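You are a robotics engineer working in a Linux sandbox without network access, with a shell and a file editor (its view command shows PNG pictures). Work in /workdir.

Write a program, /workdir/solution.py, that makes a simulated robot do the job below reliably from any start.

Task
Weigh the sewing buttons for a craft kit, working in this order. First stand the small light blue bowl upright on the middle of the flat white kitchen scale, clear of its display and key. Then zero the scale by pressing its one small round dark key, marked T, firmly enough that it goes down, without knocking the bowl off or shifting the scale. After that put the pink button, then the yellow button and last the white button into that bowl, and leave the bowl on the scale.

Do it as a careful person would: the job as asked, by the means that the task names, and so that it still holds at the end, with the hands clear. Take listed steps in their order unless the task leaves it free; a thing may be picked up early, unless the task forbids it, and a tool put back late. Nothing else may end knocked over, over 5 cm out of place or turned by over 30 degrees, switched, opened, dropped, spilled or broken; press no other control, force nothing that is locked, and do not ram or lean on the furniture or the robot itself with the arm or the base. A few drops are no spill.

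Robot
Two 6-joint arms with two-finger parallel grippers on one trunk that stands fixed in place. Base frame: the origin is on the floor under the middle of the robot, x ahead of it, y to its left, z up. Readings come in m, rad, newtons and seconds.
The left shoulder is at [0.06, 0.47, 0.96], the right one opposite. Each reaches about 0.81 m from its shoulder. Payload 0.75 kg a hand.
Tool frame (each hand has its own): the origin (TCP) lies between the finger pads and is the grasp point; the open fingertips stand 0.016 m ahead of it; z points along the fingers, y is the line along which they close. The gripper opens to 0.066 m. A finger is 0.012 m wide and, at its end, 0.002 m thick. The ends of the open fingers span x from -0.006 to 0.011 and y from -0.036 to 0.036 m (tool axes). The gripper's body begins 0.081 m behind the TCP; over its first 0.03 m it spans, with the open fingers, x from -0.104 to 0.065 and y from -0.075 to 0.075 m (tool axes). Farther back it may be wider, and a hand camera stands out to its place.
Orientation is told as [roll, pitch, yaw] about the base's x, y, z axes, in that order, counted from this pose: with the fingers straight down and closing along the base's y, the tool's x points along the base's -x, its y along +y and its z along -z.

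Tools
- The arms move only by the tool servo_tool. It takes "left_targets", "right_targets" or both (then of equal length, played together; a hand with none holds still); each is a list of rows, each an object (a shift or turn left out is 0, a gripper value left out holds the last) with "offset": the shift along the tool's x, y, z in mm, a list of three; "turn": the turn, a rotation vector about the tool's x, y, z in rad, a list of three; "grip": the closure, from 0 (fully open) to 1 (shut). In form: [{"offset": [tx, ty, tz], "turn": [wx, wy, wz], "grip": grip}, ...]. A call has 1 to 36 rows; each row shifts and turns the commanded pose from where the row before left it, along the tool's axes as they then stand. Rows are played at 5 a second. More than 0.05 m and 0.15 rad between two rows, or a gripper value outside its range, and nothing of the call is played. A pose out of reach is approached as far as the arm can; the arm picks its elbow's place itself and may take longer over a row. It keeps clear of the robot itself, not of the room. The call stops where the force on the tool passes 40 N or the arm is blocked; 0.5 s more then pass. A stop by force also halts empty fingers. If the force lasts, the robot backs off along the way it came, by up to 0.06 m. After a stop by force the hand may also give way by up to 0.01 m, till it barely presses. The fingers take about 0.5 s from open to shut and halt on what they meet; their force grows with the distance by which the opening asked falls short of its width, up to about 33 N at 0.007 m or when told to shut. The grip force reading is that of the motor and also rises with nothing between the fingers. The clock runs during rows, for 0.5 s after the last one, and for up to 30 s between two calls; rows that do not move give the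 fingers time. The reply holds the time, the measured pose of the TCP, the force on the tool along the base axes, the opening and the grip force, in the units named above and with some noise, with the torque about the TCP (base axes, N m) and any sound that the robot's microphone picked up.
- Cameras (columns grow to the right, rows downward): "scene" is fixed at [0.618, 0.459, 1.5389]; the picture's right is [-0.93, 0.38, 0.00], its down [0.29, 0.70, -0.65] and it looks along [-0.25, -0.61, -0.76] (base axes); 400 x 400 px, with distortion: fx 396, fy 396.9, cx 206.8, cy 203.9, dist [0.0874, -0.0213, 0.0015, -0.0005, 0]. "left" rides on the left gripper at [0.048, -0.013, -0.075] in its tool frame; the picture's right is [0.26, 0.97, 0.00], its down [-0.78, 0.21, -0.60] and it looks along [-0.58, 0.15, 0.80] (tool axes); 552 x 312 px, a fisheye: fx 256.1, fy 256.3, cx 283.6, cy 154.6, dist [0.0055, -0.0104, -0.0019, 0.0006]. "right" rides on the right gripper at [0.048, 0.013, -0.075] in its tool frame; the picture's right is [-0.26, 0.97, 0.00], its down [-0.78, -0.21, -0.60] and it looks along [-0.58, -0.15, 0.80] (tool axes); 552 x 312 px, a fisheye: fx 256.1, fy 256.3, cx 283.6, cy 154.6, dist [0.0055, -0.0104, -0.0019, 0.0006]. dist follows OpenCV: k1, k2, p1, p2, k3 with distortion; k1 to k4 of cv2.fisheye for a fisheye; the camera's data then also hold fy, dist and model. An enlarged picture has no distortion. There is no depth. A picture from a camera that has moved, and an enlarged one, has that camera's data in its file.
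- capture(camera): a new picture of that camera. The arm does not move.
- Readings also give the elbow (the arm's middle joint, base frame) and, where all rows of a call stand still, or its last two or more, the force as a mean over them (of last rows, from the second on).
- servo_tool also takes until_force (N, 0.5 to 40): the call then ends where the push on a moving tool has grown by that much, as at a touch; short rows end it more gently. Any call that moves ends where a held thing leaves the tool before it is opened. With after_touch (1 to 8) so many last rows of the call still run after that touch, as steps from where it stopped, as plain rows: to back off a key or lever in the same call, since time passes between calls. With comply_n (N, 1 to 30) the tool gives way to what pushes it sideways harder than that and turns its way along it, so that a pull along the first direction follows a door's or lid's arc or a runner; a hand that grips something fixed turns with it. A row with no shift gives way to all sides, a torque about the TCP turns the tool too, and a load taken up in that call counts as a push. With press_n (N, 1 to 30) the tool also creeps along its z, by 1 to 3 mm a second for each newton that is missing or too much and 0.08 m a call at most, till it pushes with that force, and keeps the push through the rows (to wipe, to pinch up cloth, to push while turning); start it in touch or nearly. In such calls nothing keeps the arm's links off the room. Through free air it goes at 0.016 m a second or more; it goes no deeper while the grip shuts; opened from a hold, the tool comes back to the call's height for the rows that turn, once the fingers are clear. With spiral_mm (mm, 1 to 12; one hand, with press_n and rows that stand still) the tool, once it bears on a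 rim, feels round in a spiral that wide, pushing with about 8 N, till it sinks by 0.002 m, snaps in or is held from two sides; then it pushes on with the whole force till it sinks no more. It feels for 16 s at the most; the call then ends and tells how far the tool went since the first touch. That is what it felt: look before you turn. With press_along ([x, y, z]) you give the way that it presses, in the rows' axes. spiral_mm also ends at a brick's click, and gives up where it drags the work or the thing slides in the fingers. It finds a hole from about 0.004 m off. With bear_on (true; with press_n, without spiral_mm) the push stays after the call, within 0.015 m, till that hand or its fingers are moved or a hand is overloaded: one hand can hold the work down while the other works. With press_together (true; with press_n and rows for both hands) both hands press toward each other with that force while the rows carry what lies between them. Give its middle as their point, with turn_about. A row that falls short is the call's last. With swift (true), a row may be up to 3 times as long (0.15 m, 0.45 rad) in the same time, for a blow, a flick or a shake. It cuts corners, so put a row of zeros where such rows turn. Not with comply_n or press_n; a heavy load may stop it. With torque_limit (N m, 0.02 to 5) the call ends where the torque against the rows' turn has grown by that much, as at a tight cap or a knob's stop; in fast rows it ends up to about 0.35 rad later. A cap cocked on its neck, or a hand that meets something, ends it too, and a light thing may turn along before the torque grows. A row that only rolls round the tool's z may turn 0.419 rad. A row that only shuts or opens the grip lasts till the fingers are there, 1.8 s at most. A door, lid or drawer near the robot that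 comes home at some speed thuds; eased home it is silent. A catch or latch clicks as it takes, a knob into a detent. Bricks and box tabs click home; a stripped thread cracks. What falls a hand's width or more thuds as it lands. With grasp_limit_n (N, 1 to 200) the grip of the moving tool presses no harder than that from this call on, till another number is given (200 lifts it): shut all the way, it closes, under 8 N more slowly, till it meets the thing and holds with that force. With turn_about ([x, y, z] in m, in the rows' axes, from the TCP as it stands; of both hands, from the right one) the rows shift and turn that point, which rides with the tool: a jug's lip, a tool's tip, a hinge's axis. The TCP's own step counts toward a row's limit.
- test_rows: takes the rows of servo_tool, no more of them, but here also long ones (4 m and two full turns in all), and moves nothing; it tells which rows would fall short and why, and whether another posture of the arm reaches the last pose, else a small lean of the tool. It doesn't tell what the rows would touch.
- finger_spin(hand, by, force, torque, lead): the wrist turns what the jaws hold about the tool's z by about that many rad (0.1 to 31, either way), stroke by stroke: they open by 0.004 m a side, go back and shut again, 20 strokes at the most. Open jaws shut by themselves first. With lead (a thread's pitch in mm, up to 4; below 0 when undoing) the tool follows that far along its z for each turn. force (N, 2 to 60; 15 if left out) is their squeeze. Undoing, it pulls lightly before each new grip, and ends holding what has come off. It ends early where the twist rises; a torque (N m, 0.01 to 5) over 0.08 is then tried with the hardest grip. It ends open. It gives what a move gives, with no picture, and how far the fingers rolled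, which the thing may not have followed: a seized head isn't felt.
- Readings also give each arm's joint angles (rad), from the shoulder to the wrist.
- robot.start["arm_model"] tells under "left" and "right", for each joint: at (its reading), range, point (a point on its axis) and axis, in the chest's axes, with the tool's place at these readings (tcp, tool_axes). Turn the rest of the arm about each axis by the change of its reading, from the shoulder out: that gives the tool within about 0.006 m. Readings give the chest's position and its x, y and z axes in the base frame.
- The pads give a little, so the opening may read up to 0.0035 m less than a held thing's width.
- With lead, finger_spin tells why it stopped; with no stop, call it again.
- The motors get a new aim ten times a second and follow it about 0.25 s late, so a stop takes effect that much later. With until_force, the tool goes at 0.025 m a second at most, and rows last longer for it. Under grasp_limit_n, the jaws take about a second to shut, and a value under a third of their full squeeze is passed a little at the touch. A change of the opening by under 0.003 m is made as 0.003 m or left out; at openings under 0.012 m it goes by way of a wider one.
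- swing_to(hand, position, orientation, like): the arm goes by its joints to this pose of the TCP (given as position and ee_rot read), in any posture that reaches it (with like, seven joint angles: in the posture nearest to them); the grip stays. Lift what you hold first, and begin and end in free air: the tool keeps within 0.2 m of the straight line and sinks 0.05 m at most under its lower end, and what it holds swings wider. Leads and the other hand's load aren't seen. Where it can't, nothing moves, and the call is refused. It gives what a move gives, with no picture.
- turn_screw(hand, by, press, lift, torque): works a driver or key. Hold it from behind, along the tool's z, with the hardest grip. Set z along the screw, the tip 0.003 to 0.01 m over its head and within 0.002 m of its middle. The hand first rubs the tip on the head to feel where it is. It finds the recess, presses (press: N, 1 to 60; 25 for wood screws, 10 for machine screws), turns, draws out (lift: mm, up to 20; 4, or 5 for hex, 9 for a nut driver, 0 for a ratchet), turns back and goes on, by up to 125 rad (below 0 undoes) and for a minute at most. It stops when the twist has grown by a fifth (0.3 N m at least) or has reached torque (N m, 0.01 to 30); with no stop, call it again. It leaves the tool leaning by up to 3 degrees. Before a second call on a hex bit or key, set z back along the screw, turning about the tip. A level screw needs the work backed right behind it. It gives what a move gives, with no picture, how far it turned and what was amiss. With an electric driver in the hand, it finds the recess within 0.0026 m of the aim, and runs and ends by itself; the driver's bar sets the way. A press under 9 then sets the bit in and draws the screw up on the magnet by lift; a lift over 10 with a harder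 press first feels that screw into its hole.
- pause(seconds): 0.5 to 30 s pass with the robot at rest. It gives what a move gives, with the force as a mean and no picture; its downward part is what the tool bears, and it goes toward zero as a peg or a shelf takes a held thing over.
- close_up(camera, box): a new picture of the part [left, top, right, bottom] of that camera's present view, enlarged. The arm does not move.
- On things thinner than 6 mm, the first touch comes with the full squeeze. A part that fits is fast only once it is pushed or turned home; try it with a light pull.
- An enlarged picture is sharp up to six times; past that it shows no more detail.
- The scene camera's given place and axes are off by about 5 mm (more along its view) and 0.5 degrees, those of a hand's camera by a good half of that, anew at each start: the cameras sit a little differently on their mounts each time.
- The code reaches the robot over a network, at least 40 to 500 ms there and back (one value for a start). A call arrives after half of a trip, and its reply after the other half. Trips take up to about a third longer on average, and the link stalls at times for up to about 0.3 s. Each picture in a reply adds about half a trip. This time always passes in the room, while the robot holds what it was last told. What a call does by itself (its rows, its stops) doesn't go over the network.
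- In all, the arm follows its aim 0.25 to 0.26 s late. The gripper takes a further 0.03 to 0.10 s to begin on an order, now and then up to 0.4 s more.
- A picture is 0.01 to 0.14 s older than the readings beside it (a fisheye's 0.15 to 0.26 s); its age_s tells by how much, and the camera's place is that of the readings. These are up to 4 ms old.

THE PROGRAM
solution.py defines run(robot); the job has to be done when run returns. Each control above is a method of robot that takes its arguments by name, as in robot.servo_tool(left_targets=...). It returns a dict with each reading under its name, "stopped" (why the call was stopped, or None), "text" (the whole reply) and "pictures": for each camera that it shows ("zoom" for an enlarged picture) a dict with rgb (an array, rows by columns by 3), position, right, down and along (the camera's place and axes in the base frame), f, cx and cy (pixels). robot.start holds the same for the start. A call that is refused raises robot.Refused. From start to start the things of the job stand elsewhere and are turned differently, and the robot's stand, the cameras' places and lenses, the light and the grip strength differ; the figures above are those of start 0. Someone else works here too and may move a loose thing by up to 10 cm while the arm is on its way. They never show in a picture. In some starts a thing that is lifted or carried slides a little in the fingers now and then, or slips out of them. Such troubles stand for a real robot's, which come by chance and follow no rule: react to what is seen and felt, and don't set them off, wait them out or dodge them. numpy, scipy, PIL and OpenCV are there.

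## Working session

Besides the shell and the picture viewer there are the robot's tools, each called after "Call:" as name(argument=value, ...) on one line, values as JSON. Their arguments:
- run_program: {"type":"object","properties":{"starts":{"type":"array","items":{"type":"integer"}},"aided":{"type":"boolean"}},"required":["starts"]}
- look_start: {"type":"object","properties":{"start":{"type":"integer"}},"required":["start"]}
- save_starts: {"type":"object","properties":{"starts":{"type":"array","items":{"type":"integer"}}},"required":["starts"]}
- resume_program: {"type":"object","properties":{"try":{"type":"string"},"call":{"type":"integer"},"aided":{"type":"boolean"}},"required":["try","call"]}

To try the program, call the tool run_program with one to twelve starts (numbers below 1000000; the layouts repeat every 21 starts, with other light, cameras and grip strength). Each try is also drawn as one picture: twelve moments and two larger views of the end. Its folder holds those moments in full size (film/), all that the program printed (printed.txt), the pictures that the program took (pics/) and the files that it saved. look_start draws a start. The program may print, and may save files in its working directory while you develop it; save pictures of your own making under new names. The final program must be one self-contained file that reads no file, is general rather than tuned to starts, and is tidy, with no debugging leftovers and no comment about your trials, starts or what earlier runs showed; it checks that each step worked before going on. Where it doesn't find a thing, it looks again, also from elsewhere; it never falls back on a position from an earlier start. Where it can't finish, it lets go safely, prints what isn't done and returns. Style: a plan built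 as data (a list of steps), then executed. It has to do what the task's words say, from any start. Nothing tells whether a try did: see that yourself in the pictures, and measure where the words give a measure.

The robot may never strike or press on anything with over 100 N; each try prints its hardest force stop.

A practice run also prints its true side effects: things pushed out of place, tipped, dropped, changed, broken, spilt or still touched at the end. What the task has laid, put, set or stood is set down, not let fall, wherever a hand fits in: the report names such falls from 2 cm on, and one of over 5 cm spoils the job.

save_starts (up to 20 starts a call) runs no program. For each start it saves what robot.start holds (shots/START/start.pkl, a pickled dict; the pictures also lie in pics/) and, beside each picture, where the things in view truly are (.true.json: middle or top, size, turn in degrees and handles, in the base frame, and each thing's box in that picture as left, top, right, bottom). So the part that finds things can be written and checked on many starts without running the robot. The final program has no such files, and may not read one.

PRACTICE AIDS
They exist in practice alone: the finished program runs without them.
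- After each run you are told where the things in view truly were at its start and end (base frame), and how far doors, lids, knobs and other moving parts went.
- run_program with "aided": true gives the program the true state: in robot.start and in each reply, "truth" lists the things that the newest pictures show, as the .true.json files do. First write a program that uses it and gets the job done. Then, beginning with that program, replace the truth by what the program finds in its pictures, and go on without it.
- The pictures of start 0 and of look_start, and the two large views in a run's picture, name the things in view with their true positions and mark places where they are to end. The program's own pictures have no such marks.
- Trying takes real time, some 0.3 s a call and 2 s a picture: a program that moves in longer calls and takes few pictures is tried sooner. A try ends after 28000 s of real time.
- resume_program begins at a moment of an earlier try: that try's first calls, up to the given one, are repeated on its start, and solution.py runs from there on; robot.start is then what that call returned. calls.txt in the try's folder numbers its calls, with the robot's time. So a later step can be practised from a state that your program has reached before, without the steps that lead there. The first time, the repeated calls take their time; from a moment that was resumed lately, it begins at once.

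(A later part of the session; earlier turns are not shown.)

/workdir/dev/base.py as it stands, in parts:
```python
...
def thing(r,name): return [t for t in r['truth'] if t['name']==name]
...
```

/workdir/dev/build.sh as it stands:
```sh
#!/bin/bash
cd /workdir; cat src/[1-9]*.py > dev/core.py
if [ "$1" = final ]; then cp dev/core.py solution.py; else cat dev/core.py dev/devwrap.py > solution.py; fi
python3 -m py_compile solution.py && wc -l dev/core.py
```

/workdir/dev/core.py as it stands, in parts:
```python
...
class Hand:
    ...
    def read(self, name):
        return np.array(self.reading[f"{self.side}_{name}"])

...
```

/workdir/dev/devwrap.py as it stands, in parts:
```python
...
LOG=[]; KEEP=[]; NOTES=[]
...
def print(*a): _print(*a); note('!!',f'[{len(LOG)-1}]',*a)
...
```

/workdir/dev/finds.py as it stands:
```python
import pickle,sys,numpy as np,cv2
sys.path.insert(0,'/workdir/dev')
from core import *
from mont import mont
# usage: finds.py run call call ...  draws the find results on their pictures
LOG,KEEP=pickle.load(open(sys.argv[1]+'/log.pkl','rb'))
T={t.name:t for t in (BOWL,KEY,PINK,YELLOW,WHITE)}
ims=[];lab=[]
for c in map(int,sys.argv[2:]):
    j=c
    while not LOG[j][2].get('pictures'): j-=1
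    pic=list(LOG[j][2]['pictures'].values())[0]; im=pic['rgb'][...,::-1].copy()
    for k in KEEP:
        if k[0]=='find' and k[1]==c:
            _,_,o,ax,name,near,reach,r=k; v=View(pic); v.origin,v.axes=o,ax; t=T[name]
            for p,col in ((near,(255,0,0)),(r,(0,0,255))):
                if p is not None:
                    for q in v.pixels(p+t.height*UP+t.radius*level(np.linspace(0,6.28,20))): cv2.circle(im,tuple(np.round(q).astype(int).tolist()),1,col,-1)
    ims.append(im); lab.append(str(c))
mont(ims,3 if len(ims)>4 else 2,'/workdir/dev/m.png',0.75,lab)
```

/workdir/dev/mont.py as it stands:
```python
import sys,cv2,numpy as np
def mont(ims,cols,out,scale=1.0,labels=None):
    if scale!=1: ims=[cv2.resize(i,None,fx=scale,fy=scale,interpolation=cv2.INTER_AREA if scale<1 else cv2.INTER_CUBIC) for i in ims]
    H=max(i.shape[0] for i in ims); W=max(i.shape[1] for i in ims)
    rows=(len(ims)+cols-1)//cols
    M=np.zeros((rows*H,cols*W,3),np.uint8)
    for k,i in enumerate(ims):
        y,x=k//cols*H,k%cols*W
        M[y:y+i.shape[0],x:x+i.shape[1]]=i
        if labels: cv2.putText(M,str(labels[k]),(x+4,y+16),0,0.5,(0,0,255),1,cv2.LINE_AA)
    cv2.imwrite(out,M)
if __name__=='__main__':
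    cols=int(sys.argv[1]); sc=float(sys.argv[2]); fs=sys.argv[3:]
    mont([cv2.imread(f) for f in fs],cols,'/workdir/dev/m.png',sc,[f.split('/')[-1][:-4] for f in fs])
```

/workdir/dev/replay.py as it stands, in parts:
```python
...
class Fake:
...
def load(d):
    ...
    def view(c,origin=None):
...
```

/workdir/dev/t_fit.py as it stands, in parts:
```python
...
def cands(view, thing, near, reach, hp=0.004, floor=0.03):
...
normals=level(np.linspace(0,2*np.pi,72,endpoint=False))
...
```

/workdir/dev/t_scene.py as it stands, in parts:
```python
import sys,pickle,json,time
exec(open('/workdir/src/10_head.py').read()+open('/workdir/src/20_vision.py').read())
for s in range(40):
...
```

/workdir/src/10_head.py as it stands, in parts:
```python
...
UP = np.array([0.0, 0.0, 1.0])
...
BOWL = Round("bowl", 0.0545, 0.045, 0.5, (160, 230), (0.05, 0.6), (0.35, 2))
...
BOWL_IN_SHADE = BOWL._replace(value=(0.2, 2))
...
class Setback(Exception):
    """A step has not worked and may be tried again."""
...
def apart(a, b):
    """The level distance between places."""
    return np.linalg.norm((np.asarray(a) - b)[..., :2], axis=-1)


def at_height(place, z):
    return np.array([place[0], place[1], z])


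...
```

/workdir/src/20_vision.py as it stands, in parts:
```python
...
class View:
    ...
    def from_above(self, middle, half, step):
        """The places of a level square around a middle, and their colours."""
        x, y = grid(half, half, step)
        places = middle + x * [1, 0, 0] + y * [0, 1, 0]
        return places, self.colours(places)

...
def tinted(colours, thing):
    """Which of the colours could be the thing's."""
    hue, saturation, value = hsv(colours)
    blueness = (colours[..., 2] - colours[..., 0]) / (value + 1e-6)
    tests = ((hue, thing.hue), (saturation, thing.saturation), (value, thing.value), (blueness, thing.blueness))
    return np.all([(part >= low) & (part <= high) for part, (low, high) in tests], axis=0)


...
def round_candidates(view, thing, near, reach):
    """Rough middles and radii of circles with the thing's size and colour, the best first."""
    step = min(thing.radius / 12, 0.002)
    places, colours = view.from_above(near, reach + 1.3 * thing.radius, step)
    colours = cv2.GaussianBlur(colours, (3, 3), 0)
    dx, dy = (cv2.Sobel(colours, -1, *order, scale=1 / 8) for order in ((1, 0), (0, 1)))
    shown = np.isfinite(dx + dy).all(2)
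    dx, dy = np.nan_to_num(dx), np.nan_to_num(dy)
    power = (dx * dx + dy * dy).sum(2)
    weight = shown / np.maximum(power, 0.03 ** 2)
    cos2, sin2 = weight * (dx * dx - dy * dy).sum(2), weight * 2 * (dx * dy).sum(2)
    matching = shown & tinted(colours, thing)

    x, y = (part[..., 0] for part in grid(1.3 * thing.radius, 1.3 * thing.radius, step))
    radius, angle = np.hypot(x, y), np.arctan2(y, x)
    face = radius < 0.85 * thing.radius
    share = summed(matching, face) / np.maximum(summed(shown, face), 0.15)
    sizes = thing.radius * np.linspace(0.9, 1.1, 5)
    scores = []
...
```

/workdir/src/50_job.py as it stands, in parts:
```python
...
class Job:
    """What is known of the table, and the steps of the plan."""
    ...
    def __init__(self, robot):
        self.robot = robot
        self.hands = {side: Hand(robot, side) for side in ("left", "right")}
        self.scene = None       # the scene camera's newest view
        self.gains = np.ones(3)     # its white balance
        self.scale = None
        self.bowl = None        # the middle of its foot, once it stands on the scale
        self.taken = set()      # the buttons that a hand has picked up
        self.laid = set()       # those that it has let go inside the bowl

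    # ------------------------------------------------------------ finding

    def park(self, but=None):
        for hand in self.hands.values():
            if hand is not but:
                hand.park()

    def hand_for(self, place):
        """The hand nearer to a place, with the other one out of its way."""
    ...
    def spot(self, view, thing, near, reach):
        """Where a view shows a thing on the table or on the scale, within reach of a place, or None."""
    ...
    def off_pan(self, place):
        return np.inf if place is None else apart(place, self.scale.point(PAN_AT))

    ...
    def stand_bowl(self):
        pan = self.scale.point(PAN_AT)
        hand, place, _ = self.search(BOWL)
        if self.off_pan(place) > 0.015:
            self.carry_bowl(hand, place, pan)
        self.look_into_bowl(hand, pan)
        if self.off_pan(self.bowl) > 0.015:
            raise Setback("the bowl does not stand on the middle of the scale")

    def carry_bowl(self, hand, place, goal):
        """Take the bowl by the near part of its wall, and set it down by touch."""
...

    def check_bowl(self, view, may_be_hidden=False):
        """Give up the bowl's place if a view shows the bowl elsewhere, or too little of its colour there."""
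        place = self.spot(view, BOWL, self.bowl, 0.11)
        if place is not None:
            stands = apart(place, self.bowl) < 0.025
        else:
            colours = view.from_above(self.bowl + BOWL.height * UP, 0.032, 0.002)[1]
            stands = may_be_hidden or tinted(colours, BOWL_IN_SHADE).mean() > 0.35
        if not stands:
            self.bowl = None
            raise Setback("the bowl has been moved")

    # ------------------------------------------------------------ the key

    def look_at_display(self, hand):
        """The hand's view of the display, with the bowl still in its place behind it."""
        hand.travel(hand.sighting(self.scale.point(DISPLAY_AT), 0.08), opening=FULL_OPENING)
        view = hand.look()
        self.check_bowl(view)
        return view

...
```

```bash
cd /workdir; cat > dev/t_fit3.py <<'E'
import pickle,numpy as np,collections
np.set_printoptions(suppress=True,precision=2,linewidth=200)
a=pickle.load(open('dev/fit.pkl','rb'))
ok=(np.abs(a[:,8]/54.5-1)<0.16)&(a[:,10]>=np.maximum(22,0.5*a[:,9]))&(a[:,6]>=0.35)
G=collections.defaultdict(list)
for r,o in zip(a,ok): G[tuple(r[:5].astype(int))].append((r,o))
rules={'first':lambda r:r[6],'t5':lambda r:r[11]/max(r[9],36),'t3':lambda r:r[12]/max(r[9],36),'s+t5':lambda r:r[6]+r[11]/max(r[9],36),'s+t3':lambda r:r[6]+r[12]/max(r[9],36),'s*t5':lambda r:r[6]*r[11]/max(r[9],36)}
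for n,f in rules.items():
    bad=[];none=[];marg=[]
    for k,v in G.items():
        c=[r for r,o in v if o]
        if not c: none.append(k); continue
        b=max(c,key=f)
        if b[7]>8: bad.append((*map(int,k),round(b[7])))
        fa=[f(r) for r in c if r[7]>8]
        if fa and b[7]<=8: marg.append(max(fa)/f(b))
    print(n,len(G),'none',len(none),'bad',len(bad),bad,'ratio',np.percentile(marg,[50,90,98,100]))
print(none)
E
python3 dev/t_fit3.py
```

```text
first 829 none 2 bad 15 [(14, 19, 177, 2, 0, 40), (15, 18, 127, 2, 1, 10), (15, 18, 140, 1, 0, 15), (15, 19, 98, 2, 1, 9), (16, 23, 84, 2, 1, 10), (16, 23, 113, 2, 1, 11), (16, 23, 143, 2, 1, 10), (17, 30, 35, 2, 0, 9), (17, 30, 37, 2, 0, 8), (17, 30, 39, 2, 0, 13), (19, 34, 213, 2, 1, 8), (19, 34, 275, 1, 1, 9), (19, 34, 297, 2, 1, 8), (19, 34, 347, 1, 1, 10), (19, 34, 359, 2, 1, 18)] ratio [0.61 0.7  0.82 0.95]
t5 829 none 2 bad 23 [(14, 19, 177, 2, 0, 40), (15, 18, 127, 2, 1, 10), (15, 18, 140, 1, 0, 15), (15, 19, 98, 2, 1, 9), (16, 23, 84, 2, 1, 10), (16, 23, 113, 2, 1, 11), (16, 23, 143, 2, 1, 10), (16, 25, 23, 2, 0, 11), (17, 29, 22, 2, 0, 11), (17, 29, 37, 2, 0, 14), (17, 29, 39, 2, 0, 16), (17, 30, 23, 2, 0, 8), (17, 30, 35, 2, 0, 22), (17, 30, 37, 2, 0, 20), (17, 30, 39, 2, 0, 13), (17, 31, 32, 0, 0, 25), (18, 32, 114, 1, 1, 18), (18, 32, 186, 1, 1, 16), (19, 34, 213, 2, 1, 8), (19, 34, 275, 1, 1, 9), (19, 34, 297, 2, 1, 8), (19, 34, 347, 1, 1, 10), (19, 34, 359, 2, 1, 18)] ratio [0.57 0.78 0.9  1.  ]
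t3 829 none 2 bad 28 [(14, 16, 23, 2, 0, 10), (14, 19, 177, 2, 0, 40), (15, 18, 127, 2, 1, 10), (15, 18, 140, 1, 0, 15), (15, 19, 98, 2, 1, 9), (16, 22, 23, 2, 0, 15), (16, 23, 84, 2, 1, 10), (16, 23, 113, 2, 1, 11), (16, 23, 143, 2, 1, 10), (16, 25, 23, 2, 0, 11), (17, 29, 22, 2, 0, 11), (17, 29, 37, 2, 0, 14), (17, 29, 39, 2, 0, 21), (17, 30, 23, 2, 0, 8), (17, 30, 37, 2, 0, 20), (17, 30, 39, 2, 0, 13), (17, 30, 69, 2, 0, 9), (17, 31, 32, 0, 0, 25), (18, 29, 22, 2, 0, 12), (18, 32, 114, 1, 1, 18), (18, 32, 186, 1, 1, 16), (19, 32, 182, 1, 1, 16), (19, 34, 22, 2, 0, 9), (19, 34, 213, 2, 1, 8), (19, 34, 275, 1, 1, 9), (19, 34, 297, 2, 1, 8), (19, 34, 347, 1, 1, 10), (19, 34, 359, 2, 1, 18)] ratio [0.46 0.69 0.87 1.  ]
s+t5 829 none 2 bad 15 [(14, 19, 177, 2, 0, 40), (15, 18, 127, 2, 1, 10), (15, 18, 140, 1, 0, 15), (15, 19, 98, 2, 1, 9), (16, 23, 84, 2, 1, 10), (16, 23, 113, 2, 1, 11), (16, 23, 143, 2, 1, 10), (17, 30, 35, 2, 0, 9), (17, 30, 37, 2, 0, 8), (17, 30, 39, 2, 0, 13), (19, 34, 213, 2, 1, 8), (19, 34, 275, 1, 1, 9), (19, 34, 297, 2, 1, 8), (19, 34, 347, 1, 1, 10), (19, 34, 359, 2, 1, 18)] ratio [0.58 0.69 0.82 1.  ]
s+t3 829 none 2 bad 18 [(14, 19, 177, 2, 0, 40), (15, 18, 127, 2, 1, 10), (15, 18, 140, 1, 0, 15), (15, 19, 98, 2, 1, 9), (16, 23, 84, 2, 1, 10), (16, 23, 113, 2, 1, 11), (16, 23, 143, 2, 1, 10), (17, 29, 37, 2, 0, 14), (17, 30, 23, 2, 0, 8), (17, 30, 35, 2, 0, 9), (17, 30, 37, 2, 0, 8), (17, 30, 39, 2, 0, 13), (18, 30, 37, 2, 0, 9), (19, 34, 213, 2, 1, 8), (19, 34, 275, 1, 1, 9), (19, 34, 297, 2, 1, 8), (19, 34, 347, 1, 1, 10), (19, 34, 359, 2, 1, 18)] ratio [0.53 0.65 0.75 0.96]
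s*t5 829 none 2 bad 17 [(14, 19, 177, 2, 0, 40), (15, 18, 127, 2, 1, 10), (15, 18, 140, 1, 0, 15), (15, 19, 98, 2, 1, 9), (16, 23, 84, 2, 1, 10), (16, 23, 113, 2, 1, 11), (16, 23, 143, 2, 1, 10), (16, 25, 23, 2, 0, 11), (17, 30, 23, 2, 0, 8), (17, 30, 35, 2, 0, 9), (17, 30, 37, 2, 0, 21), (17, 30, 39, 2, 0, 13), (19, 34, 213, 2, 1, 8), (19, 34, 275, 1, 1, 9), (19, 34, 297, 2, 1, 8), (19, 34, 347, 1, 1, 10), (19, 34, 359, 2, 1, 18)] ratio [0.33 0.47 0.64 1.  ]
[(np.int64(14), np.int64(19), np.int64(225), np.int64(2), np.int64(0)), (np.int64(16), np.int64(27), np.int64(167), np.int64(2), np.int64(1))]
```

```bash
cd /workdir; cat > dev/t_fit4.py <<'E'
import sys; sys.path.insert(0,'/workdir/dev')
from t_fit import *
from mont import mont
ims=[];lab=[]
for run,st,c in ((17,30,35),(17,30,39),(16,25,23),(19,34,359),(15,18,140),(16,23,113),(14,19,177),(19,34,347),(16,27,167)):
    d=f'runs/{run:03d}_start{st}'; LOG,KEEP,scale,view=load(d)
    k=[k for k in KEEP if k[0]=='find' and k[1]==c and k[4]=='bowl' and k[7] is not None][0]; _,c,o,ax,name,near,reach,r=k
    cam,v=view(c,o)
    if cam in('left','right'): v.origin,v.axes=o,ax
    mid=at_height(r,near[2])+BOWL.height*UP
    places,col=v.from_above(mid,0.085,0.0005); im=(np.clip(np.nan_to_num(col),0,1)*255).astype(np.uint8)[...,::-1].copy()
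    px=lambda p:tuple(np.round((p[:2]-places[0,0,:2])/0.0005).astype(int).tolist())
    for q in mid+BOWL.radius*normals[::3]: cv2.circle(im,px(q),1,(255,0,0),-1)
    for middle,radius,s in list(cands(v,BOWL,mid,0.06))[:1]:
        for q in middle+radius*normals[::3]: cv2.circle(im,px(q),1,(0,0,255),-1)
    ims.append(im); lab.append(f'{run}/{st}/{c} {cam}')
mont(ims,3,'dev/m.png',1,lab)
E
python3 dev/t_fit4.py
```

```text
(no output)
```

View /workdir/dev/m.png

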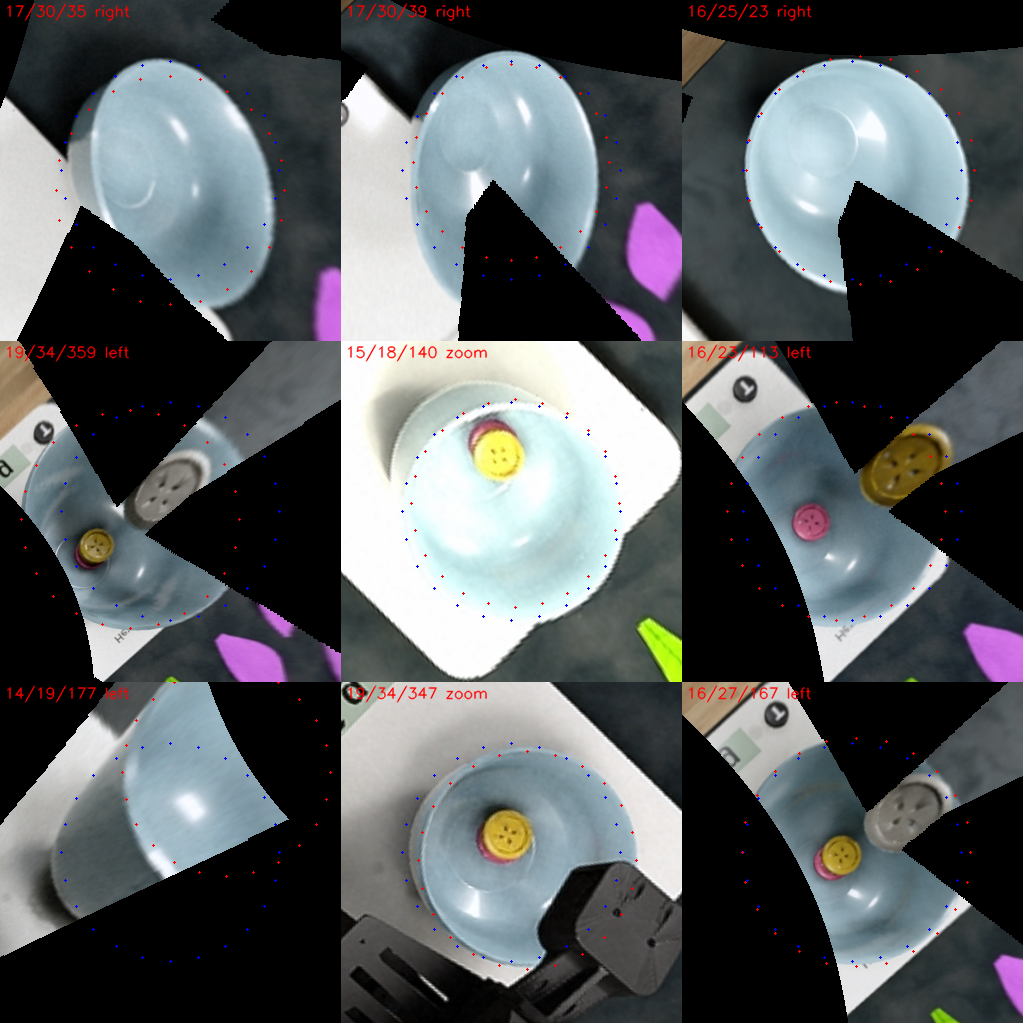

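```bash
cd /workdir; python3 - <<'E'
p='src/20_vision.py'; s=open(p).read()
s=s.replace('''    dx, dy = np.nan_to_num(dx), np.nan_to_num(dy)
    power =''','''    dx, dy = np.nan_to_num(dx), np.nan_to_num(dy)
    if thing.name == BOWL.name:       # only sharp edges count: its inside and its shadow shade off in rings
        dx, dy = (part - cv2.GaussianBlur(part, (0, 0), 0.004 / step) for part in (dx, dy))
    power =''')
open(p,'w').write(s)
p='src/50_job.py'; s=open(p).read()
old=s[s.index('        self.scene = None       #'):s.index('    # ------------------------------------------------------------ finding')]
s=s.replace(old,'''        self.scene = None           # the scene camera's newest view
        self.gains = np.ones(3)     # its white balance
        self.scale = None
        self.bowl = None            # the middle of its foot, once it stands on the scale
        self.doubted_from = []      # the camera places from which it has seemed moved since it was last carried
        self.taken = set()          # the buttons that a hand has picked up
        self.laid = set()           # those that it has let go inside the bowl

''')
old=s[s.index('    def check_bowl('):s.index('    # ------------------------------------------------------------ the key')]
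s=s.replace(old,'''    def check_bowl(self, view, may_be_hidden=False):
        """Give up the bowl's place if a view shows the bowl elsewhere, or too little of its colour there.

        A view is not believed again where a proper look has found such a doubt groundless.
        """
        if any(np.linalg.norm(view.origin - origin) < 0.02 for origin in self.doubted_from):
            return
        place = self.spot(view, BOWL, self.bowl, 0.11)
        if place is not None:
            stands = apart(place, self.bowl) < 0.025
        else:
            colours = view.from_above(self.bowl + BOWL.height * UP, 0.032, 0.002)[1]
            stands = may_be_hidden or tinted(colours, BOWL_IN_SHADE).sum() >= 0.45 * np.isfinite(colours[..., 0]).sum()
        if not stands:
            self.doubted_from.append(view.origin)
            self.bowl = None
            raise Setback("the bowl seems to have been moved")

''')
s=s.replace('''        if self.off_pan(place) > 0.015:
            self.carry_bowl(hand, place, pan)
''','''        if self.off_pan(place) > 0.015:
            self.doubted_from.clear()
            self.carry_bowl(hand, place, pan)
''')
open(p,'w').write(s)
E
dev/build.sh; cat > dev/t_chk.py <<'E'
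import os,sys; sys.path.insert(0,'/workdir/dev')
from replay import *
np.set_printoptions(suppress=True,precision=2,linewidth=200)
out=[]
for d in sorted(glob.glob('runs/01[5-9]*')):
    LOG,KEEP,scale,view=load(d); job=Job(Fake(LOG[0][2])); job.scale=scale
    for k in KEEP:
        if k[0]!='check': continue
        _,c,o,ax,g,b=k[:6]; cam,v=view(c,o); job.bowl=b
        if cam in('left','right'): v.origin,v.axes=o,ax
        p=job.spot(v,BOWL,b,0.11); col=v.from_above(b+BOWL.height*UP,0.032,0.002)[1]; sh=np.isfinite(col[...,0])
        out.append([int(d[5:8]),int(d.split('start')[1]),c,cam=='zoom',-1 if p is None else apart(p,b)*1000,tinted(col,BOWL_IN_SHADE).sum()/max(sh.sum(),1),sh.mean()])
a=np.array(out); print(len(a)); print(a[(a[:,4]<0)|(a[:,4]>11)]); h=a[a[:,3]==0]; print(h[np.argsort(h[:,5])][:14])
E
python3 dev/t_chk.py
```

```text
1044 dev/core.py
186
[[ 15.    18.    48.     0.    -1.     0.     0.  ]
 [ 15.    18.    91.     0.    -1.     0.07   0.57]
 [ 15.    18.   124.     0.    -1.     0.     0.57]
 [ 15.    18.   157.     0.    -1.     0.23   0.59]
 [ 15.    19.    51.     0.    -1.     0.     0.  ]
 [ 15.    19.    95.     0.    -1.     0.91   0.58]
 [ 15.    19.   128.     0.    -1.     0.88   0.6 ]
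 [ 15.    19.   160.     0.    -1.     0.87   0.6 ]
 [ 17.    31.   111.     0.    23.68   0.95   1.  ]
 [ 17.    31.   129.     0.    23.79   0.95   1.  ]
 [ 17.    31.   171.     1.    -1.     0.62   1.  ]
 [ 17.    31.   212.     1.    -1.     0.3    1.  ]
 [ 18.    32.   378.     0.    -1.     0.64   0.74]
 [ 19.    32.   276.     0.    -1.     0.62   0.72]
 [ 19.    34.   359.     0.    -1.     0.66   0.79]]
[[ 15.    18.    48.     0.    -1.     0.     0.  ]
 [ 15.    19.    51.     0.    -1.     0.     0.  ]
 [ 15.    18.   124.     0.    -1.     0.     0.57]
 [ 15.    18.    91.     0.    -1.     0.07   0.57]
 [ 15.    18.   157.     0.    -1.     0.23   0.59]
 [ 19.    32.   276.     0.    -1.     0.62   0.72]
 [ 18.    32.   378.     0.    -1.     0.64   0.74]
 [ 17.    30.   231.     0.     0.81   0.65   0.72]
 [ 16.    26.   139.     0.     2.33   0.66   0.89]
 [ 19.    34.   359.     0.    -1.     0.66   0.79]
 [ 18.    29.   321.     0.     2.44   0.67   0.84]
 [ 18.    32.   200.     0.     3.84   0.68   0.77]
 [ 16.    27.   167.     0.     2.3    0.68   0.87]
 [ 17.    31.   281.     0.     6.38   0.69   0.78]]
```

```bash
cd /workdir; cat runs/015_start18/printed.txt; grep -B1 -A2 -E '\[(91|124|157)\] blue' runs/015_start18/notes.txt | cut -c1-150; python3 dev/finds.py runs/015_start18 91 94 124 127 157 160
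```

```text
put the white button into the bowl: the white button does not show in the bowl
done
```

View /workdir/dev/m.png

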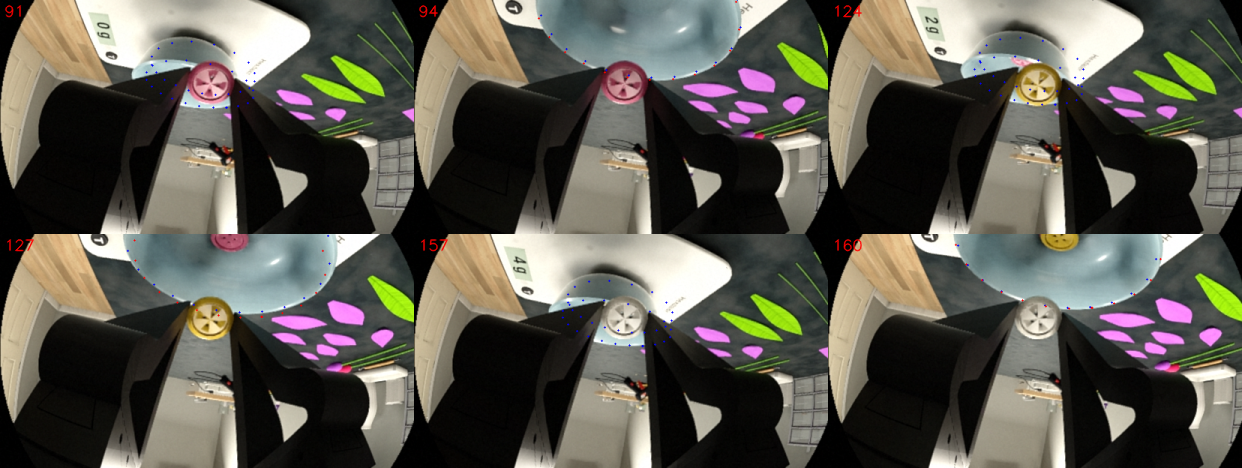

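```bash
cd /workdir; dev/build.sh; grep -c FAULTS solution.py; cat dev/sum.py; df -h /workdir | tail -1
```

```text
1044 dev/core.py
0
"""Short summary of runs: setbacks, worst move errors, phantom forces, calibration."""
import pickle,sys,glob,re,numpy as np
for d in sorted(sum((glob.glob(f'/workdir/runs/{a}*') for a in sys.argv[1:]),[])):
    N=open(d+'/notes.txt').read().split('\n'); LOG,KEEP=pickle.load(open(d+'/log.pkl','rb'))
    errs=[np.array(re.search(r'err \[(.*?)\]',l).group(1).split(),float) for l in N if ' mv ' in l]
    z=np.array(errs)[:,2]; F=max(np.linalg.norm(r[s+'_force']) for n,k,r in LOG if n=='servo_tool' for s in('left','right'))
    mounts=[re.findall(r'\[(.*?)\]',l)[2] for l in N if l.startswith('calib')]
    print(d.split('/')[-1],f'calls {len(LOG)} zerr {z.min():.0f}..{z.max():.0f} Fmax {F:.0f} mounts',[' '.join(m.split()) for m in mounts],'widths',[l.split()[-1] for l in N if 'print_w' in l])
    for l in N:
        if l.startswith('!!') and not l.endswith('done') or 'Error' in l: print('    ',l[:170])
/dev/vda        252G  4.5G   77G   6% /
```

Call:
run_program(starts=[33,42,43,44,46,47,56,57], aided=true)

```text
start 33: the program ran to its end; ended at 283 s after 173 calls; force stops 0; side effects: none; picture: runs/020_start33/film.png
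truly, at the start (base frame, m): small bowl middle [0.484, -0.177, 0.783], turned -58.0 degrees; kitchen scale pan top [0.448, 0.0, 0.778], turned -90.0 degrees; kitchen scale tare button middle [0.344, -0.055, 0.779], slid to -0.0 (shut 0.0, open 0.002); button middle [0.52, 0.194, 0.762], turned -68.0 degrees; button middle [0.413, 0.185, 0.762], turned 78.0 degrees; button middle [0.369, 0.214, 0.762], turned 97.0 degrees; kitchen scale middle [0.43, 0.0, 0.769], turned -90.0 degrees; crepe petal middle [0.604, -0.138, 0.761], its own corners [[0.591, -0.163, 0.762], [0.627, -0.146, 0.762], [0.61, -0.114, 0.762], [0.576, -0.135, 0.762]], 100% lying open; light green florist tape middle [0.65, 0.2, 0.766], turned -90.0 degrees; crepe petal middle [0.628, -0.208, 0.762], its own corners [[0.608, -0.228, 0.762], [0.648, -0.222, 0.761], [0.641, -0.188, 0.761], [0.602, -0.197, 0.762]], 100% lying open; crepe petal middle [0.617, -0.268, 0.761], its own corners [[0.591, -0.28, 0.762], [0.631, -0.289, 0.762], [0.637, -0.253, 0.762], [0.596, -0.248, 0.761]], 100% lying open; crepe petal middle [0.642, -0.073, 0.761], its own corners [[0.617, -0.086, 0.762], [0.657, -0.092, 0.762], [0.661, -0.058, 0.762], [0.62, -0.055, 0.761]], 100% lying open; crepe leaf middle [0.675, 0.05, 0.762], its own corners [[0.631, 0.04, 0.763], [0.705, 0.034, 0.764], [0.706, 0.062, 0.763], [0.633, 0.065, 0.763]], 100% lying open; florist wire middle [0.71, 0.145, 0.761]; florist wire middle [0.71, 0.124, 0.761]; florist wire middle [0.71, 0.103, 0.761]
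truly, at the end (base frame, m): small bowl middle [0.45, -0.003, 0.801], turned -40.0 degrees; kitchen scale pan top [0.448, 0.0, 0.778], turned -90.0 degrees; kitchen scale tare button middle [0.344, -0.055, 0.779], slid to -0.0 (shut 0.0, open 0.002); button middle [0.457, -0.01, 0.787], turned -67.0 degrees; button middle [0.444, 0.005, 0.789], turned 60.0 degrees; button middle [0.456, -0.017, 0.791], turned 90.0 degrees; crepe petal middle [0.617, -0.268, 0.761], its own corners [[0.591, -0.28, 0.762], [0.631, -0.289, 0.762], [0.637, -0.253, 0.762], [0.596, -0.248, 0.761]], 100% lying open
truly, parts that move: kitchen scale tare button slides from 0 (shut) to 2 (open) mm: -0 at the start, -0 to 2 on the way, -0 at the end
put the pink button into the bowl: the pink button has been moved
done

start 42: the program ran to its end; ended at 284 s after 158 calls; force stops 0; side effects: none; picture: runs/020_start42/film.png
truly, at the start (base frame, m): small bowl middle [0.646, -0.189, 0.783], turned -65.0 degrees; kitchen scale pan top [0.529, -0.037, 0.778], turned -45.0 degrees; kitchen scale tare button middle [0.494, -0.149, 0.779], slid to -0.0 (shut 0.0, open 0.002); button middle [0.436, 0.122, 0.762], turned 42.0 degrees; button middle [0.386, 0.139, 0.762], turned 178.0 degrees; button middle [0.446, 0.04, 0.762], turned -135.0 degrees; kitchen scale middle [0.516, -0.049, 0.769], turned -45.0 degrees; light green florist tape middle [0.53, 0.247, 0.766], turned -45.0 degrees
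truly, at the end (base frame, m): small bowl middle [0.53, -0.038, 0.801], turned -46.0 degrees; kitchen scale pan top [0.529, -0.037, 0.778], turned -45.0 degrees; kitchen scale tare button middle [0.494, -0.149, 0.779], slid to -0.0 (shut 0.0, open 0.002); button middle [0.534, -0.042, 0.787], turned 37.0 degrees; button middle [0.541, -0.049, 0.791], turned -160.0 degrees; button middle [0.519, -0.027, 0.789], turned -143.0 degrees; light green florist tape middle [0.53, 0.247, 0.766], turned -45.0 degrees; gift note middle [0.622, 0.339, 0.761], its own corners [[0.61, 0.288, 0.76], [0.674, 0.352, 0.76], [0.635, 0.391, 0.76], [0.571, 0.327, 0.76]], 100% lying open; florist wire middle [0.612, 0.251, 0.761]
truly, parts that move: kitchen scale tare button slides from 0 (shut) to 2 (open) mm: -0 at the start, -0 to 2 on the way, -0 at the end
done

start 43: the program ran to its end; ended at 290 s after 166 calls; force stops 0; side effects: none; picture: runs/020_start43/film.png
truly, at the start (base frame, m): small bowl middle [0.615, -0.139, 0.783], turned -93.0 degrees; kitchen scale pan top [0.529, 0.034, 0.778], turned -45.0 degrees; kitchen scale tare button middle [0.494, -0.078, 0.779], slid to -0.0 (shut 0.0, open 0.002); button middle [0.407, 0.21, 0.762], turned -47.0 degrees; button middle [0.382, 0.119, 0.762], turned 20.0 degrees; button middle [0.344, 0.059, 0.762], turned 177.0 degrees; kitchen scale middle [0.516, 0.021, 0.769], turned -45.0 degrees; light green florist tape middle [0.53, 0.318, 0.766], turned -45.0 degrees; crepe leaf middle [0.654, 0.23, 0.762], its own corners [[0.63, 0.192, 0.763], [0.686, 0.24, 0.764], [0.667, 0.261, 0.763], [0.614, 0.21, 0.763]], 100% lying open; florist wire middle [0.612, 0.322, 0.761]; florist wire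 middle [0.626, 0.307, 0.761]; florist wire middle [0.641, 0.292, 0.761]; crepe leaf middle [0.689, 0.194, 0.762], its own corners [[0.669, 0.154, 0.763], [0.721, 0.207, 0.764], [0.7, 0.227, 0.763], [0.651, 0.171, 0.763]], 100% lying open; crepe petal middle [0.718, 0.12, 0.761], its own corners [[0.709, 0.093, 0.762], [0.742, 0.117, 0.762], [0.72, 0.144, 0.762], [0.69, 0.117, 0.761]], 100% lying open
truly, at the end (base frame, m): small bowl middle [0.528, 0.035, 0.801], turned -71.0 degrees; kitchen scale pan top [0.529, 0.034, 0.778], turned -45.0 degrees; kitchen scale tare button middle [0.494, -0.078, 0.779], slid to -0.0 (shut 0.0, open 0.002); button middle [0.533, 0.034, 0.787], turned -51.0 degrees; button middle [0.529, 0.028, 0.791], turned 24.0 degrees; button middle [0.536, 0.027, 0.795], turned -168.0 degrees; light green florist tape middle [0.53, 0.318, 0.766], turned -45.0 degrees; florist wire middle [0.612, 0.322, 0.761]; florist wire middle [0.626, 0.307, 0.761]; florist wire middle [0.641, 0.292, 0.761]
truly, parts that move: kitchen scale tare button slides from 0 (shut) to 2 (open) mm: -0 at the start, -0 to 2 on the way, -0 at the end
put the yellow button into the bowl: the yellow button is not where it was
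done

start 44: the program ran to its end; ended at 260 s after 150 calls; force stops 0; side effects: none; picture: runs/020_start44/film.png
truly, at the start (base frame, m): small bowl middle [0.711, -0.205, 0.783], turned -115.0 degrees; kitchen scale pan top [0.529, 0.034, 0.778], turned -45.0 degrees; kitchen scale tare button middle [0.494, -0.078, 0.779], slid to -0.0 (shut 0.0, open 0.002); button middle [0.434, 0.27, 0.762], turned 70.0 degrees; button middle [0.34, 0.145, 0.762], turned 155.0 degrees; button middle [0.309, 0.11, 0.762], turned -140.0 degrees; kitchen scale middle [0.516, 0.021, 0.769], turned -45.0 degrees; light green florist tape middle [0.53, 0.318, 0.766], turned -45.0 degrees; florist wire middle [0.612, 0.322, 0.761]; crepe leaf middle [0.654, 0.23, 0.762], its own corners [[0.63, 0.192, 0.763], [0.686, 0.24, 0.764], [0.667, 0.261, 0.763], [0.614, 0.21, 0.763]], 100% lying open
truly, at the end (base frame, m): small bowl middle [0.529, 0.03, 0.801], turned -93.0 degrees; kitchen scale pan top [0.529, 0.034, 0.778], turned -45.0 degrees; kitchen scale tare button middle [0.494, -0.078, 0.779], slid to -0.0 (shut 0.0, open 0.002); button middle [0.536, 0.025, 0.787], turned 57.0 degrees; button middle [0.533, 0.026, 0.791], turned 163.0 degrees; button middle [0.529, 0.028, 0.795], turned -126.0 degrees; light green florist tape middle [0.53, 0.318, 0.766], turned -45.0 degrees; gift note middle [0.622, 0.41, 0.761], its own corners [[0.61, 0.359, 0.76], [0.674, 0.422, 0.76], [0.635, 0.461, 0.76], [0.571, 0.398, 0.76]], 100% lying open; florist wire middle [0.612, 0.322, 0.761]; florist wire middle [0.626, 0.307, 0.761]; florist wire middle [0.641, 0.292, 0.761]
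truly, parts that move: kitchen scale tare button slides from 0 (shut) to 2 (open) mm: -0 at the start, -0 to 2 on the way, -0 at the end
done

start 46: the program ran to its end; ended at 351 s after 200 calls; force stops 0; side effects: none; picture: runs/020_start46/film.png
truly, at the start (base frame, m): small bowl middle [0.641, -0.23, 0.783], turned -28.0 degrees; kitchen scale pan top [0.529, -0.037, 0.778], turned -45.0 degrees; kitchen scale tare button middle [0.494, -0.149, 0.779], slid to -0.0 (shut 0.0, open 0.002); button middle [0.452, 0.19, 0.762], turned -174.0 degrees; button middle [0.351, 0.107, 0.762], turned -36.0 degrees; button middle [0.332, 0.052, 0.762], turned 46.0 degrees; kitchen scale middle [0.516, -0.049, 0.769], turned -45.0 degrees; light green florist tape middle [0.53, 0.247, 0.766], turned -45.0 degrees; crepe leaf middle [0.654, 0.159, 0.762], its own corners [[0.63, 0.121, 0.763], [0.686, 0.169, 0.764], [0.667, 0.19, 0.763], [0.614, 0.14, 0.763]], 100% lying open; florist wire middle [0.612, 0.251, 0.761]; florist wire middle [0.626, 0.236, 0.761]; florist wire middle [0.641, 0.221, 0.761]; crepe leaf middle [0.689, 0.124, 0.762], its own corners [[0.669, 0.084, 0.763], [0.721, 0.137, 0.764], [0.7, 0.156, 0.763], [0.651, 0.101, 0.763]], 100% lying open; crepe petal middle [0.718, 0.049, 0.761], its own corners [[0.709, 0.022, 0.762], [0.742, 0.046, 0.762], [0.72, 0.073, 0.762], [0.69, 0.046, 0.761]], 100% lying open; gift note middle [0.622, 0.339, 0.761], its own corners [[0.61, 0.288, 0.76], [0.674, 0.352, 0.76], [0.635, 0.391, 0.76], [0.571, 0.327, 0.76]], 100% lying open
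truly, at the end (base frame, m): small bowl middle [0.53, -0.034, 0.801], turned 13.0 degrees; kitchen scale pan top [0.529, -0.037, 0.778], turned -45.0 degrees; kitchen scale tare button middle [0.494, -0.149, 0.779], slid to -0.0 (shut 0.0, open 0.002); button middle [0.539, -0.044, 0.787], turned -170.0 degrees; button middle [0.538, -0.044, 0.791], turned -33.0 degrees; button middle [0.546, -0.047, 0.795], turned 59.0 degrees; light green florist tape middle [0.53, 0.247, 0.766], turned -45.0 degrees; gift note middle [0.622, 0.339, 0.761], its own corners [[0.61, 0.288, 0.76], [0.674, 0.352, 0.76], [0.635, 0.391, 0.76], [0.571, 0.327, 0.76]], 100% lying open; florist wire middle [0.612, 0.251, 0.761]
truly, parts that move: kitchen scale tare button slides from 0 (shut) to 2 (open) mm: -0 at the start, -0 to 2 on the way, -0 at the end
zero the scale: the bowl seems to have been moved
done

start 47: the program ran to its end; ended at 1100 s after 483 calls; force stops 0; side effects: button was dropped, not set down; button was let fall 6 cm into its place; picture: runs/020_start47/film.png
truly, at the start (base frame, m): small bowl middle [0.672, -0.228, 0.783], turned -96.0 degrees; kitchen scale pan top [0.529, 0.034, 0.778], turned -45.0 degrees; kitchen scale tare button middle [0.494, -0.078, 0.779], slid to -0.0 (shut 0.0, open 0.002); button middle [0.456, 0.23, 0.762], turned -123.0 degrees; button middle [0.374, 0.134, 0.762], turned -92.0 degrees; button middle [0.315, 0.088, 0.762], turned -40.0 degrees; kitchen scale middle [0.516, 0.021, 0.769], turned -45.0 degrees
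truly, at the end (base frame, m): small bowl middle [0.538, 0.033, 0.801], turned -72.0 degrees; kitchen scale pan top [0.529, 0.034, 0.778], turned -45.0 degrees; kitchen scale tare button middle [0.494, -0.078, 0.779], slid to -0.0 (shut 0.0, open 0.002); button middle [0.546, 0.034, 0.787], turned -139.0 degrees; button middle [0.462, 0.098, 0.773], turned -135.0 degrees; button middle [0.315, 0.088, 0.762], turned -40.0 degrees; light green florist tape middle [0.53, 0.318, 0.766], turned -45.0 degrees; gift note middle [0.622, 0.41, 0.761], its own corners [[0.61, 0.359, 0.76], [0.674, 0.422, 0.76], [0.635, 0.461, 0.76], [0.571, 0.398, 0.76]], 100% lying open; florist wire middle [0.612, 0.322, 0.761]; florist wire middle [0.626, 0.307, 0.761]; florist wire middle [0.641, 0.292, 0.761]
truly, parts that move: kitchen scale tare button slides from 0 (shut) to 2 (open) mm: -0 at the start, -0 to 2 on the way, -0 at the end
put the yellow button into the bowl: the left arm was stopped: stopped in row 11 (left hand): the held thing left the tool; the commanded pose is now the measured one
put the yellow button into the bowl: the yellow button is not to be seen
put the yellow button into the bowl: the yellow button is not to be seen
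put the yellow button into the bowl: the yellow button is not to be seen
put the yellow button into the bowl: the yellow button is not to be seen
put the yellow button into the bowl: the yellow button is not to be seen
put the yellow button into the bowl: the yellow button is not to be seen
put the yellow button into the bowl: the yellow button is not to be seen
not done: put the yellow button into the bowl; put the white button into the bowl; leave the bowl on the scale

start 56: the program ran to its end; ended at 471 s after 267 calls; force stops 0; side effects: none; picture: runs/020_start56/film.png
truly, at the start (base frame, m): small bowl middle [0.619, -0.26, 0.783], turned -98.0 degrees; kitchen scale pan top [0.529, -0.037, 0.778], turned -45.0 degrees; kitchen scale tare button middle [0.494, -0.149, 0.779], slid to -0.0 (shut 0.0, open 0.002); button middle [0.42, 0.18, 0.762], turned 144.0 degrees; button middle [0.443, 0.083, 0.762], turned -30.0 degrees; button middle [0.32, 0.029, 0.762], turned 133.0 degrees; kitchen scale middle [0.516, -0.049, 0.769], turned -45.0 degrees; light green florist tape middle [0.53, 0.247, 0.766], turned -45.0 degrees; florist wire middle [0.612, 0.251, 0.761]; florist wire middle [0.626, 0.236, 0.761]; crepe leaf middle [0.654, 0.159, 0.762], its own corners [[0.63, 0.121, 0.763], [0.686, 0.169, 0.764], [0.667, 0.19, 0.763], [0.614, 0.14, 0.763]], 100% lying open; florist wire middle [0.641, 0.221, 0.761]; crepe leaf middle [0.689, 0.124, 0.762], its own corners [[0.669, 0.084, 0.763], [0.721, 0.137, 0.764], [0.7, 0.156, 0.763], [0.651, 0.101, 0.763]], 100% lying open; gift note middle [0.622, 0.339, 0.761], its own corners [[0.61, 0.288, 0.76], [0.674, 0.352, 0.76], [0.635, 0.391, 0.76], [0.571, 0.327, 0.76]],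 100% lying open; crepe petal middle [0.718, 0.049, 0.761], its own corners [[0.709, 0.022, 0.762], [0.742, 0.046, 0.762], [0.72, 0.073, 0.762], [0.69, 0.046, 0.761]], 100% lying open
truly, at the end (base frame, m): small bowl middle [0.53, -0.036, 0.801], turned -75.0 degrees; kitchen scale pan top [0.529, -0.037, 0.778], turned -45.0 degrees; kitchen scale tare button middle [0.494, -0.149, 0.779], slid to -0.0 (shut 0.0, open 0.002); button middle [0.538, -0.045, 0.787], turned -63.0 degrees; button middle [0.519, -0.037, 0.789], turned -21.0 degrees; button middle [0.543, -0.045, 0.791], turned 154.0 degrees; light green florist tape middle [0.53, 0.247, 0.766], turned -45.0 degrees; gift note middle [0.622, 0.339, 0.761], its own corners [[0.61, 0.288, 0.76], [0.674, 0.352, 0.76], [0.635, 0.391, 0.76], [0.571, 0.327, 0.76]], 100% lying open; florist wire middle [0.612, 0.251, 0.761]; florist wire middle [0.626, 0.236, 0.761]
truly, parts that move: kitchen scale tare button slides from 0 (shut) to 2 (open) mm: -0 at the start, -0 to 2 on the way, -0 at the end
put the pink button into the bowl: the bowl seems to have been moved
put the pink button into the bowl: the left arm was stopped: stopped in row 14 (left hand): the held thing left the tool; the commanded pose is now the measured one
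done

start 57: the program ran to its end; ended at 264 s after 152 calls; force stops 0; side effects: none; picture: runs/020_start57/film.png
truly, at the start (base frame, m): small bowl middle [0.706, -0.209, 0.783], turned 32.0 degrees; kitchen scale pan top [0.529, -0.037, 0.778], turned -45.0 degrees; kitchen scale tare button middle [0.494, -0.149, 0.779], slid to -0.0 (shut 0.0, open 0.002); button middle [0.431, 0.157, 0.762], turned 42.0 degrees; button middle [0.361, 0.091, 0.762], turned -161.0 degrees; button middle [0.319, 0.031, 0.762], turned -114.0 degrees; kitchen scale middle [0.516, -0.049, 0.769], turned -45.0 degrees; light green florist tape middle [0.53, 0.248, 0.766], turned -45.0 degrees; florist wire middle [0.612, 0.251, 0.761]; florist wire middle [0.626, 0.236, 0.761]; crepe leaf middle [0.654, 0.159, 0.762], its own corners [[0.63, 0.121, 0.763], [0.686, 0.17, 0.764], [0.667, 0.191, 0.763], [0.614, 0.14, 0.763]], 100% lying open; florist wire middle [0.641, 0.222, 0.761]
truly, at the end (base frame, m): small bowl middle [0.541, -0.037, 0.801], turned 51.0 degrees; kitchen scale pan top [0.529, -0.037, 0.778], turned -45.0 degrees; kitchen scale tare button middle [0.494, -0.149, 0.779], slid to -0.0 (shut 0.0, open 0.002); button middle [0.549, -0.045, 0.787], turned 36.0 degrees; button middle [0.55, -0.047, 0.791], turned -153.0 degrees; button middle [0.555, -0.05, 0.795], turned -99.0 degrees; light green florist tape middle [0.53, 0.248, 0.766], turned -45.0 degrees; gift note middle [0.622, 0.34, 0.761], its own corners [[0.61, 0.288, 0.76], [0.673, 0.352, 0.76], [0.634, 0.391, 0.76], [0.571, 0.327, 0.76]], 100% lying open; florist wire middle [0.612, 0.251, 0.761]
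truly, parts that move: kitchen scale tare button slides from 0 (shut) to 2 (open) mm: -0 at the start, -0 to 2 on the way, -0 at the end
done
```

```bash
cd /workdir; python3 dev/sum.py 020 | cut -c1-150 | grep -v 'not to be seen'; echo; grep -B16 -A6 'held thing left' runs/020_start47/notes.txt | cut -c1-150;  echo; grep -B10 -A4 'held thing left' runs/020_start56/notes.txt | cut -c1-150
```

```text
020_start33 calls 174 zerr -8..7 Fmax 32 mounts ['-1.2 -1.5 3.1', '-1.8 2.2 5.6'] widths ['None', '29.4']
     !! [75] put the pink button into the bowl: the pink button has been moved
020_start42 calls 159 zerr -8..10 Fmax 32 mounts ['-0.3 -0. 5.', '0.3 -0.1 5.6'] widths ['29.7']
020_start43 calls 167 zerr -9..12 Fmax 32 mounts ['-5. 1.8 2.6', '-4.3 -2.5 7.4'] widths ['29.4']
     !! [101] put the yellow button into the bowl: the yellow button is not where it was
020_start44 calls 151 zerr -9..11 Fmax 32 mounts ['3.9 -0.6 0.5', '2.1 -1.9 1.6'] widths ['29.7']
020_start46 calls 201 zerr -9..12 Fmax 33 mounts ['-4.5 3.5 8.3', '-2.6 -0.2 3.6'] widths ['28.8']
     !! [61] zero the scale: the bowl seems to have been moved
020_start47 calls 484 zerr -11..14 Fmax 35 mounts ['1.1 0.7 -1.6', '-0. -2. 0.5'] widths ['29.1']
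     !! [118] put the yellow button into the bowl: the left arm was stopped: stopped in row 11 (left hand): the held thing left the tool; the commande
     !! [483] not done: put the yellow button into the bowl; put the white button into the bowl; leave the bowl on the scale
020_start56 calls 268 zerr -10..13 Fmax 35 mounts ['1.7 1.6 0.', '-1.1 -0.3 2.6'] widths ['29.4']
     !! [100] put the pink button into the bowl: the bowl seems to have been moved
     !! [133] put the pink button into the bowl: the left arm was stopped: stopped in row 14 (left hand): the held thing left the tool; the commanded 
020_start57 calls 153 zerr -7..8 Fmax 32 mounts ['1.6 0.9 1.1', '-0.8 -0.1 8.8'] widths ['29.1']

  [99] mv l [360.1 520.  980. ] err [-0.9 -1.4  1. ] [-1.1 -0.9  0.1] F -7.5 w 65.8
== [100] put the yellow button into the bowl
  [101] find bowl near [542.2  35.7 778. ] 50.0 -> [ 9.8 -0.1  0.9]
  [101] find yellow button near [520.   0. 760.] 420.0 -> [-131.3  138.6    0.1]
  [102] mv l [353.4 157.1 868. ] err [ 1.   3.2 -1.5] [1.1 0.3 0.1] F -1.2 w 65.8
  [103] find yellow button near [388.7 138.6 760. ] 130.0 -> [-1.5 -3.3  2.1]
  [104] mv l [374.9 141.8 794.3] err [ 2.4 -1.   1. ] [ 0.1 -0.2 -0.2] F 5.2 w 38.3
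  [105] find yellow button near [387.2 135.2 760. ] 130.0 -> [-1.   0.5  3.1]
  [106] blue 96.8
  [106] find bowl near [550.7  33.2 778. ] 110.0 -> [1.4 2.3 0.9]
  [107] mv l [386.2 135.8 777.1] err [-2.   0.7 -0. ] [0.1 0.5 0.2] F 4.1 w 38.3
  [108] mv l [386.2 135.8 777.1] err [ 0.3 -0.6 -0.1] [-0.2 -0.1 -0. ] F 3.3 w 38.3
  [109] mv l [386.2 135.8 771.1] err [ 1.4 -0.7  1.8] [-0.1 -0.3 -0. ] F 4.9 w 38.3
  [115] lower True tip [386.4 135.1 763.2] F 4.9 5.8@783.7 5.7@781.6 5.5@780.8 5.4@778.1 6.0@775.9 10.6@775.9
  [116] find yellow button near [386.4 135.1 763.2] 20.0 -> [0.4 0.8 0.1]
  [117] grip 0.0 -> 23.8 gf 13.5 F 10.4
!! [118] put the yellow button into the bowl: the left arm was stopped: stopped in row 11 (left hand): the held thing left the tool; the commanded pos
  [119] grip 10.0 -> 10.0 gf 0.0 F -1.0
  [120] mv l [483.9  90.1 868. ] err [-2.5  2.   3.7] [ 0.   0.2 -0. ] F -8.5 w 10.0
  [121] mv l [360.1 520.  980. ] err [-1.9 -2.5 -6.4] [-1.5 -0.5  0. ] F -10.0 w 10.0
== [122] put the yellow button into the bowl
  [123] find bowl near [542.2  35.7 778. ] 50.0 -> [ 9.9 -0.2  0.9]
  [124] mv l [502.8  59.8 884.5] err [-0.6 -1.   4.4] [ 1.   0.5 -0.1] F -4.2 w 66.0

  [118] mv l [423.3 202.8 793.7] err [ 0.3  0.9 -1.7] [-0.   0.5  0.2] F 5.4 w 37.9
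  [119] find pink button near [436.6 198.5 760. ] 130.0 -> [-1.5  1.5  2.8]
  [120] blue 92.7
  [121] mv l [435.1 199.9 776.8] err [-2.   0.7 -0.8] [ 0.5  0.  -0.2] F 3.8 w 37.9
  [122] mv l [435.1 199.9 776.8] err [-0.3 -1.9  0.5] [-0.2 -0.1  0.1] F 3.2 w 37.9
  [123] mv l [435.1 199.9 776.8] err [-0.3  0.6 -0.5] [-0.   0.3  0.1] F 3.1 w 37.9
  [124] mv l [435.1 199.9 770.8] err [0.1 1.  0.4] [0.1 0.2 0.1] F 5.1 w 37.9
  [130] lower True tip [435.4 201.  762.4] F 5.1 5.1@783.0 5.3@782.0 5.5@780.5 5.7@778.8 5.8@775.8 10.4@775.6
  [131] find pink button near [435.4 201.  762.4] 20.0 -> [ 0.1 -0.5  0.6]
  [132] grip 0.0 -> 23.8 gf 12.5 F 8.2
!! [133] put the pink button into the bowl: the left arm was stopped: stopped in row 14 (left hand): the held thing left the tool; the commanded pose 
  [134] mv l [472.5  52.5 868. ] err [ 2.  -0.4  6.3] [ 0.3 -0.5  0.2] F -5.5 w 0.0
  [135] mv l [432.6 196.5 777. ] err [ 0.6 -1.1 -1.3] [-0.5 -0.4 -0.1] F 5.2 w 0.0
  [136] grip 10.0 -> 10.1 gf 0.1 F 5.3
  [137] mv l [432.6 195.2 868. ] err [-0.1 -0.3 -0.7] [-0.1 -0.1 -0.1] F -9.0 w 10.1
```

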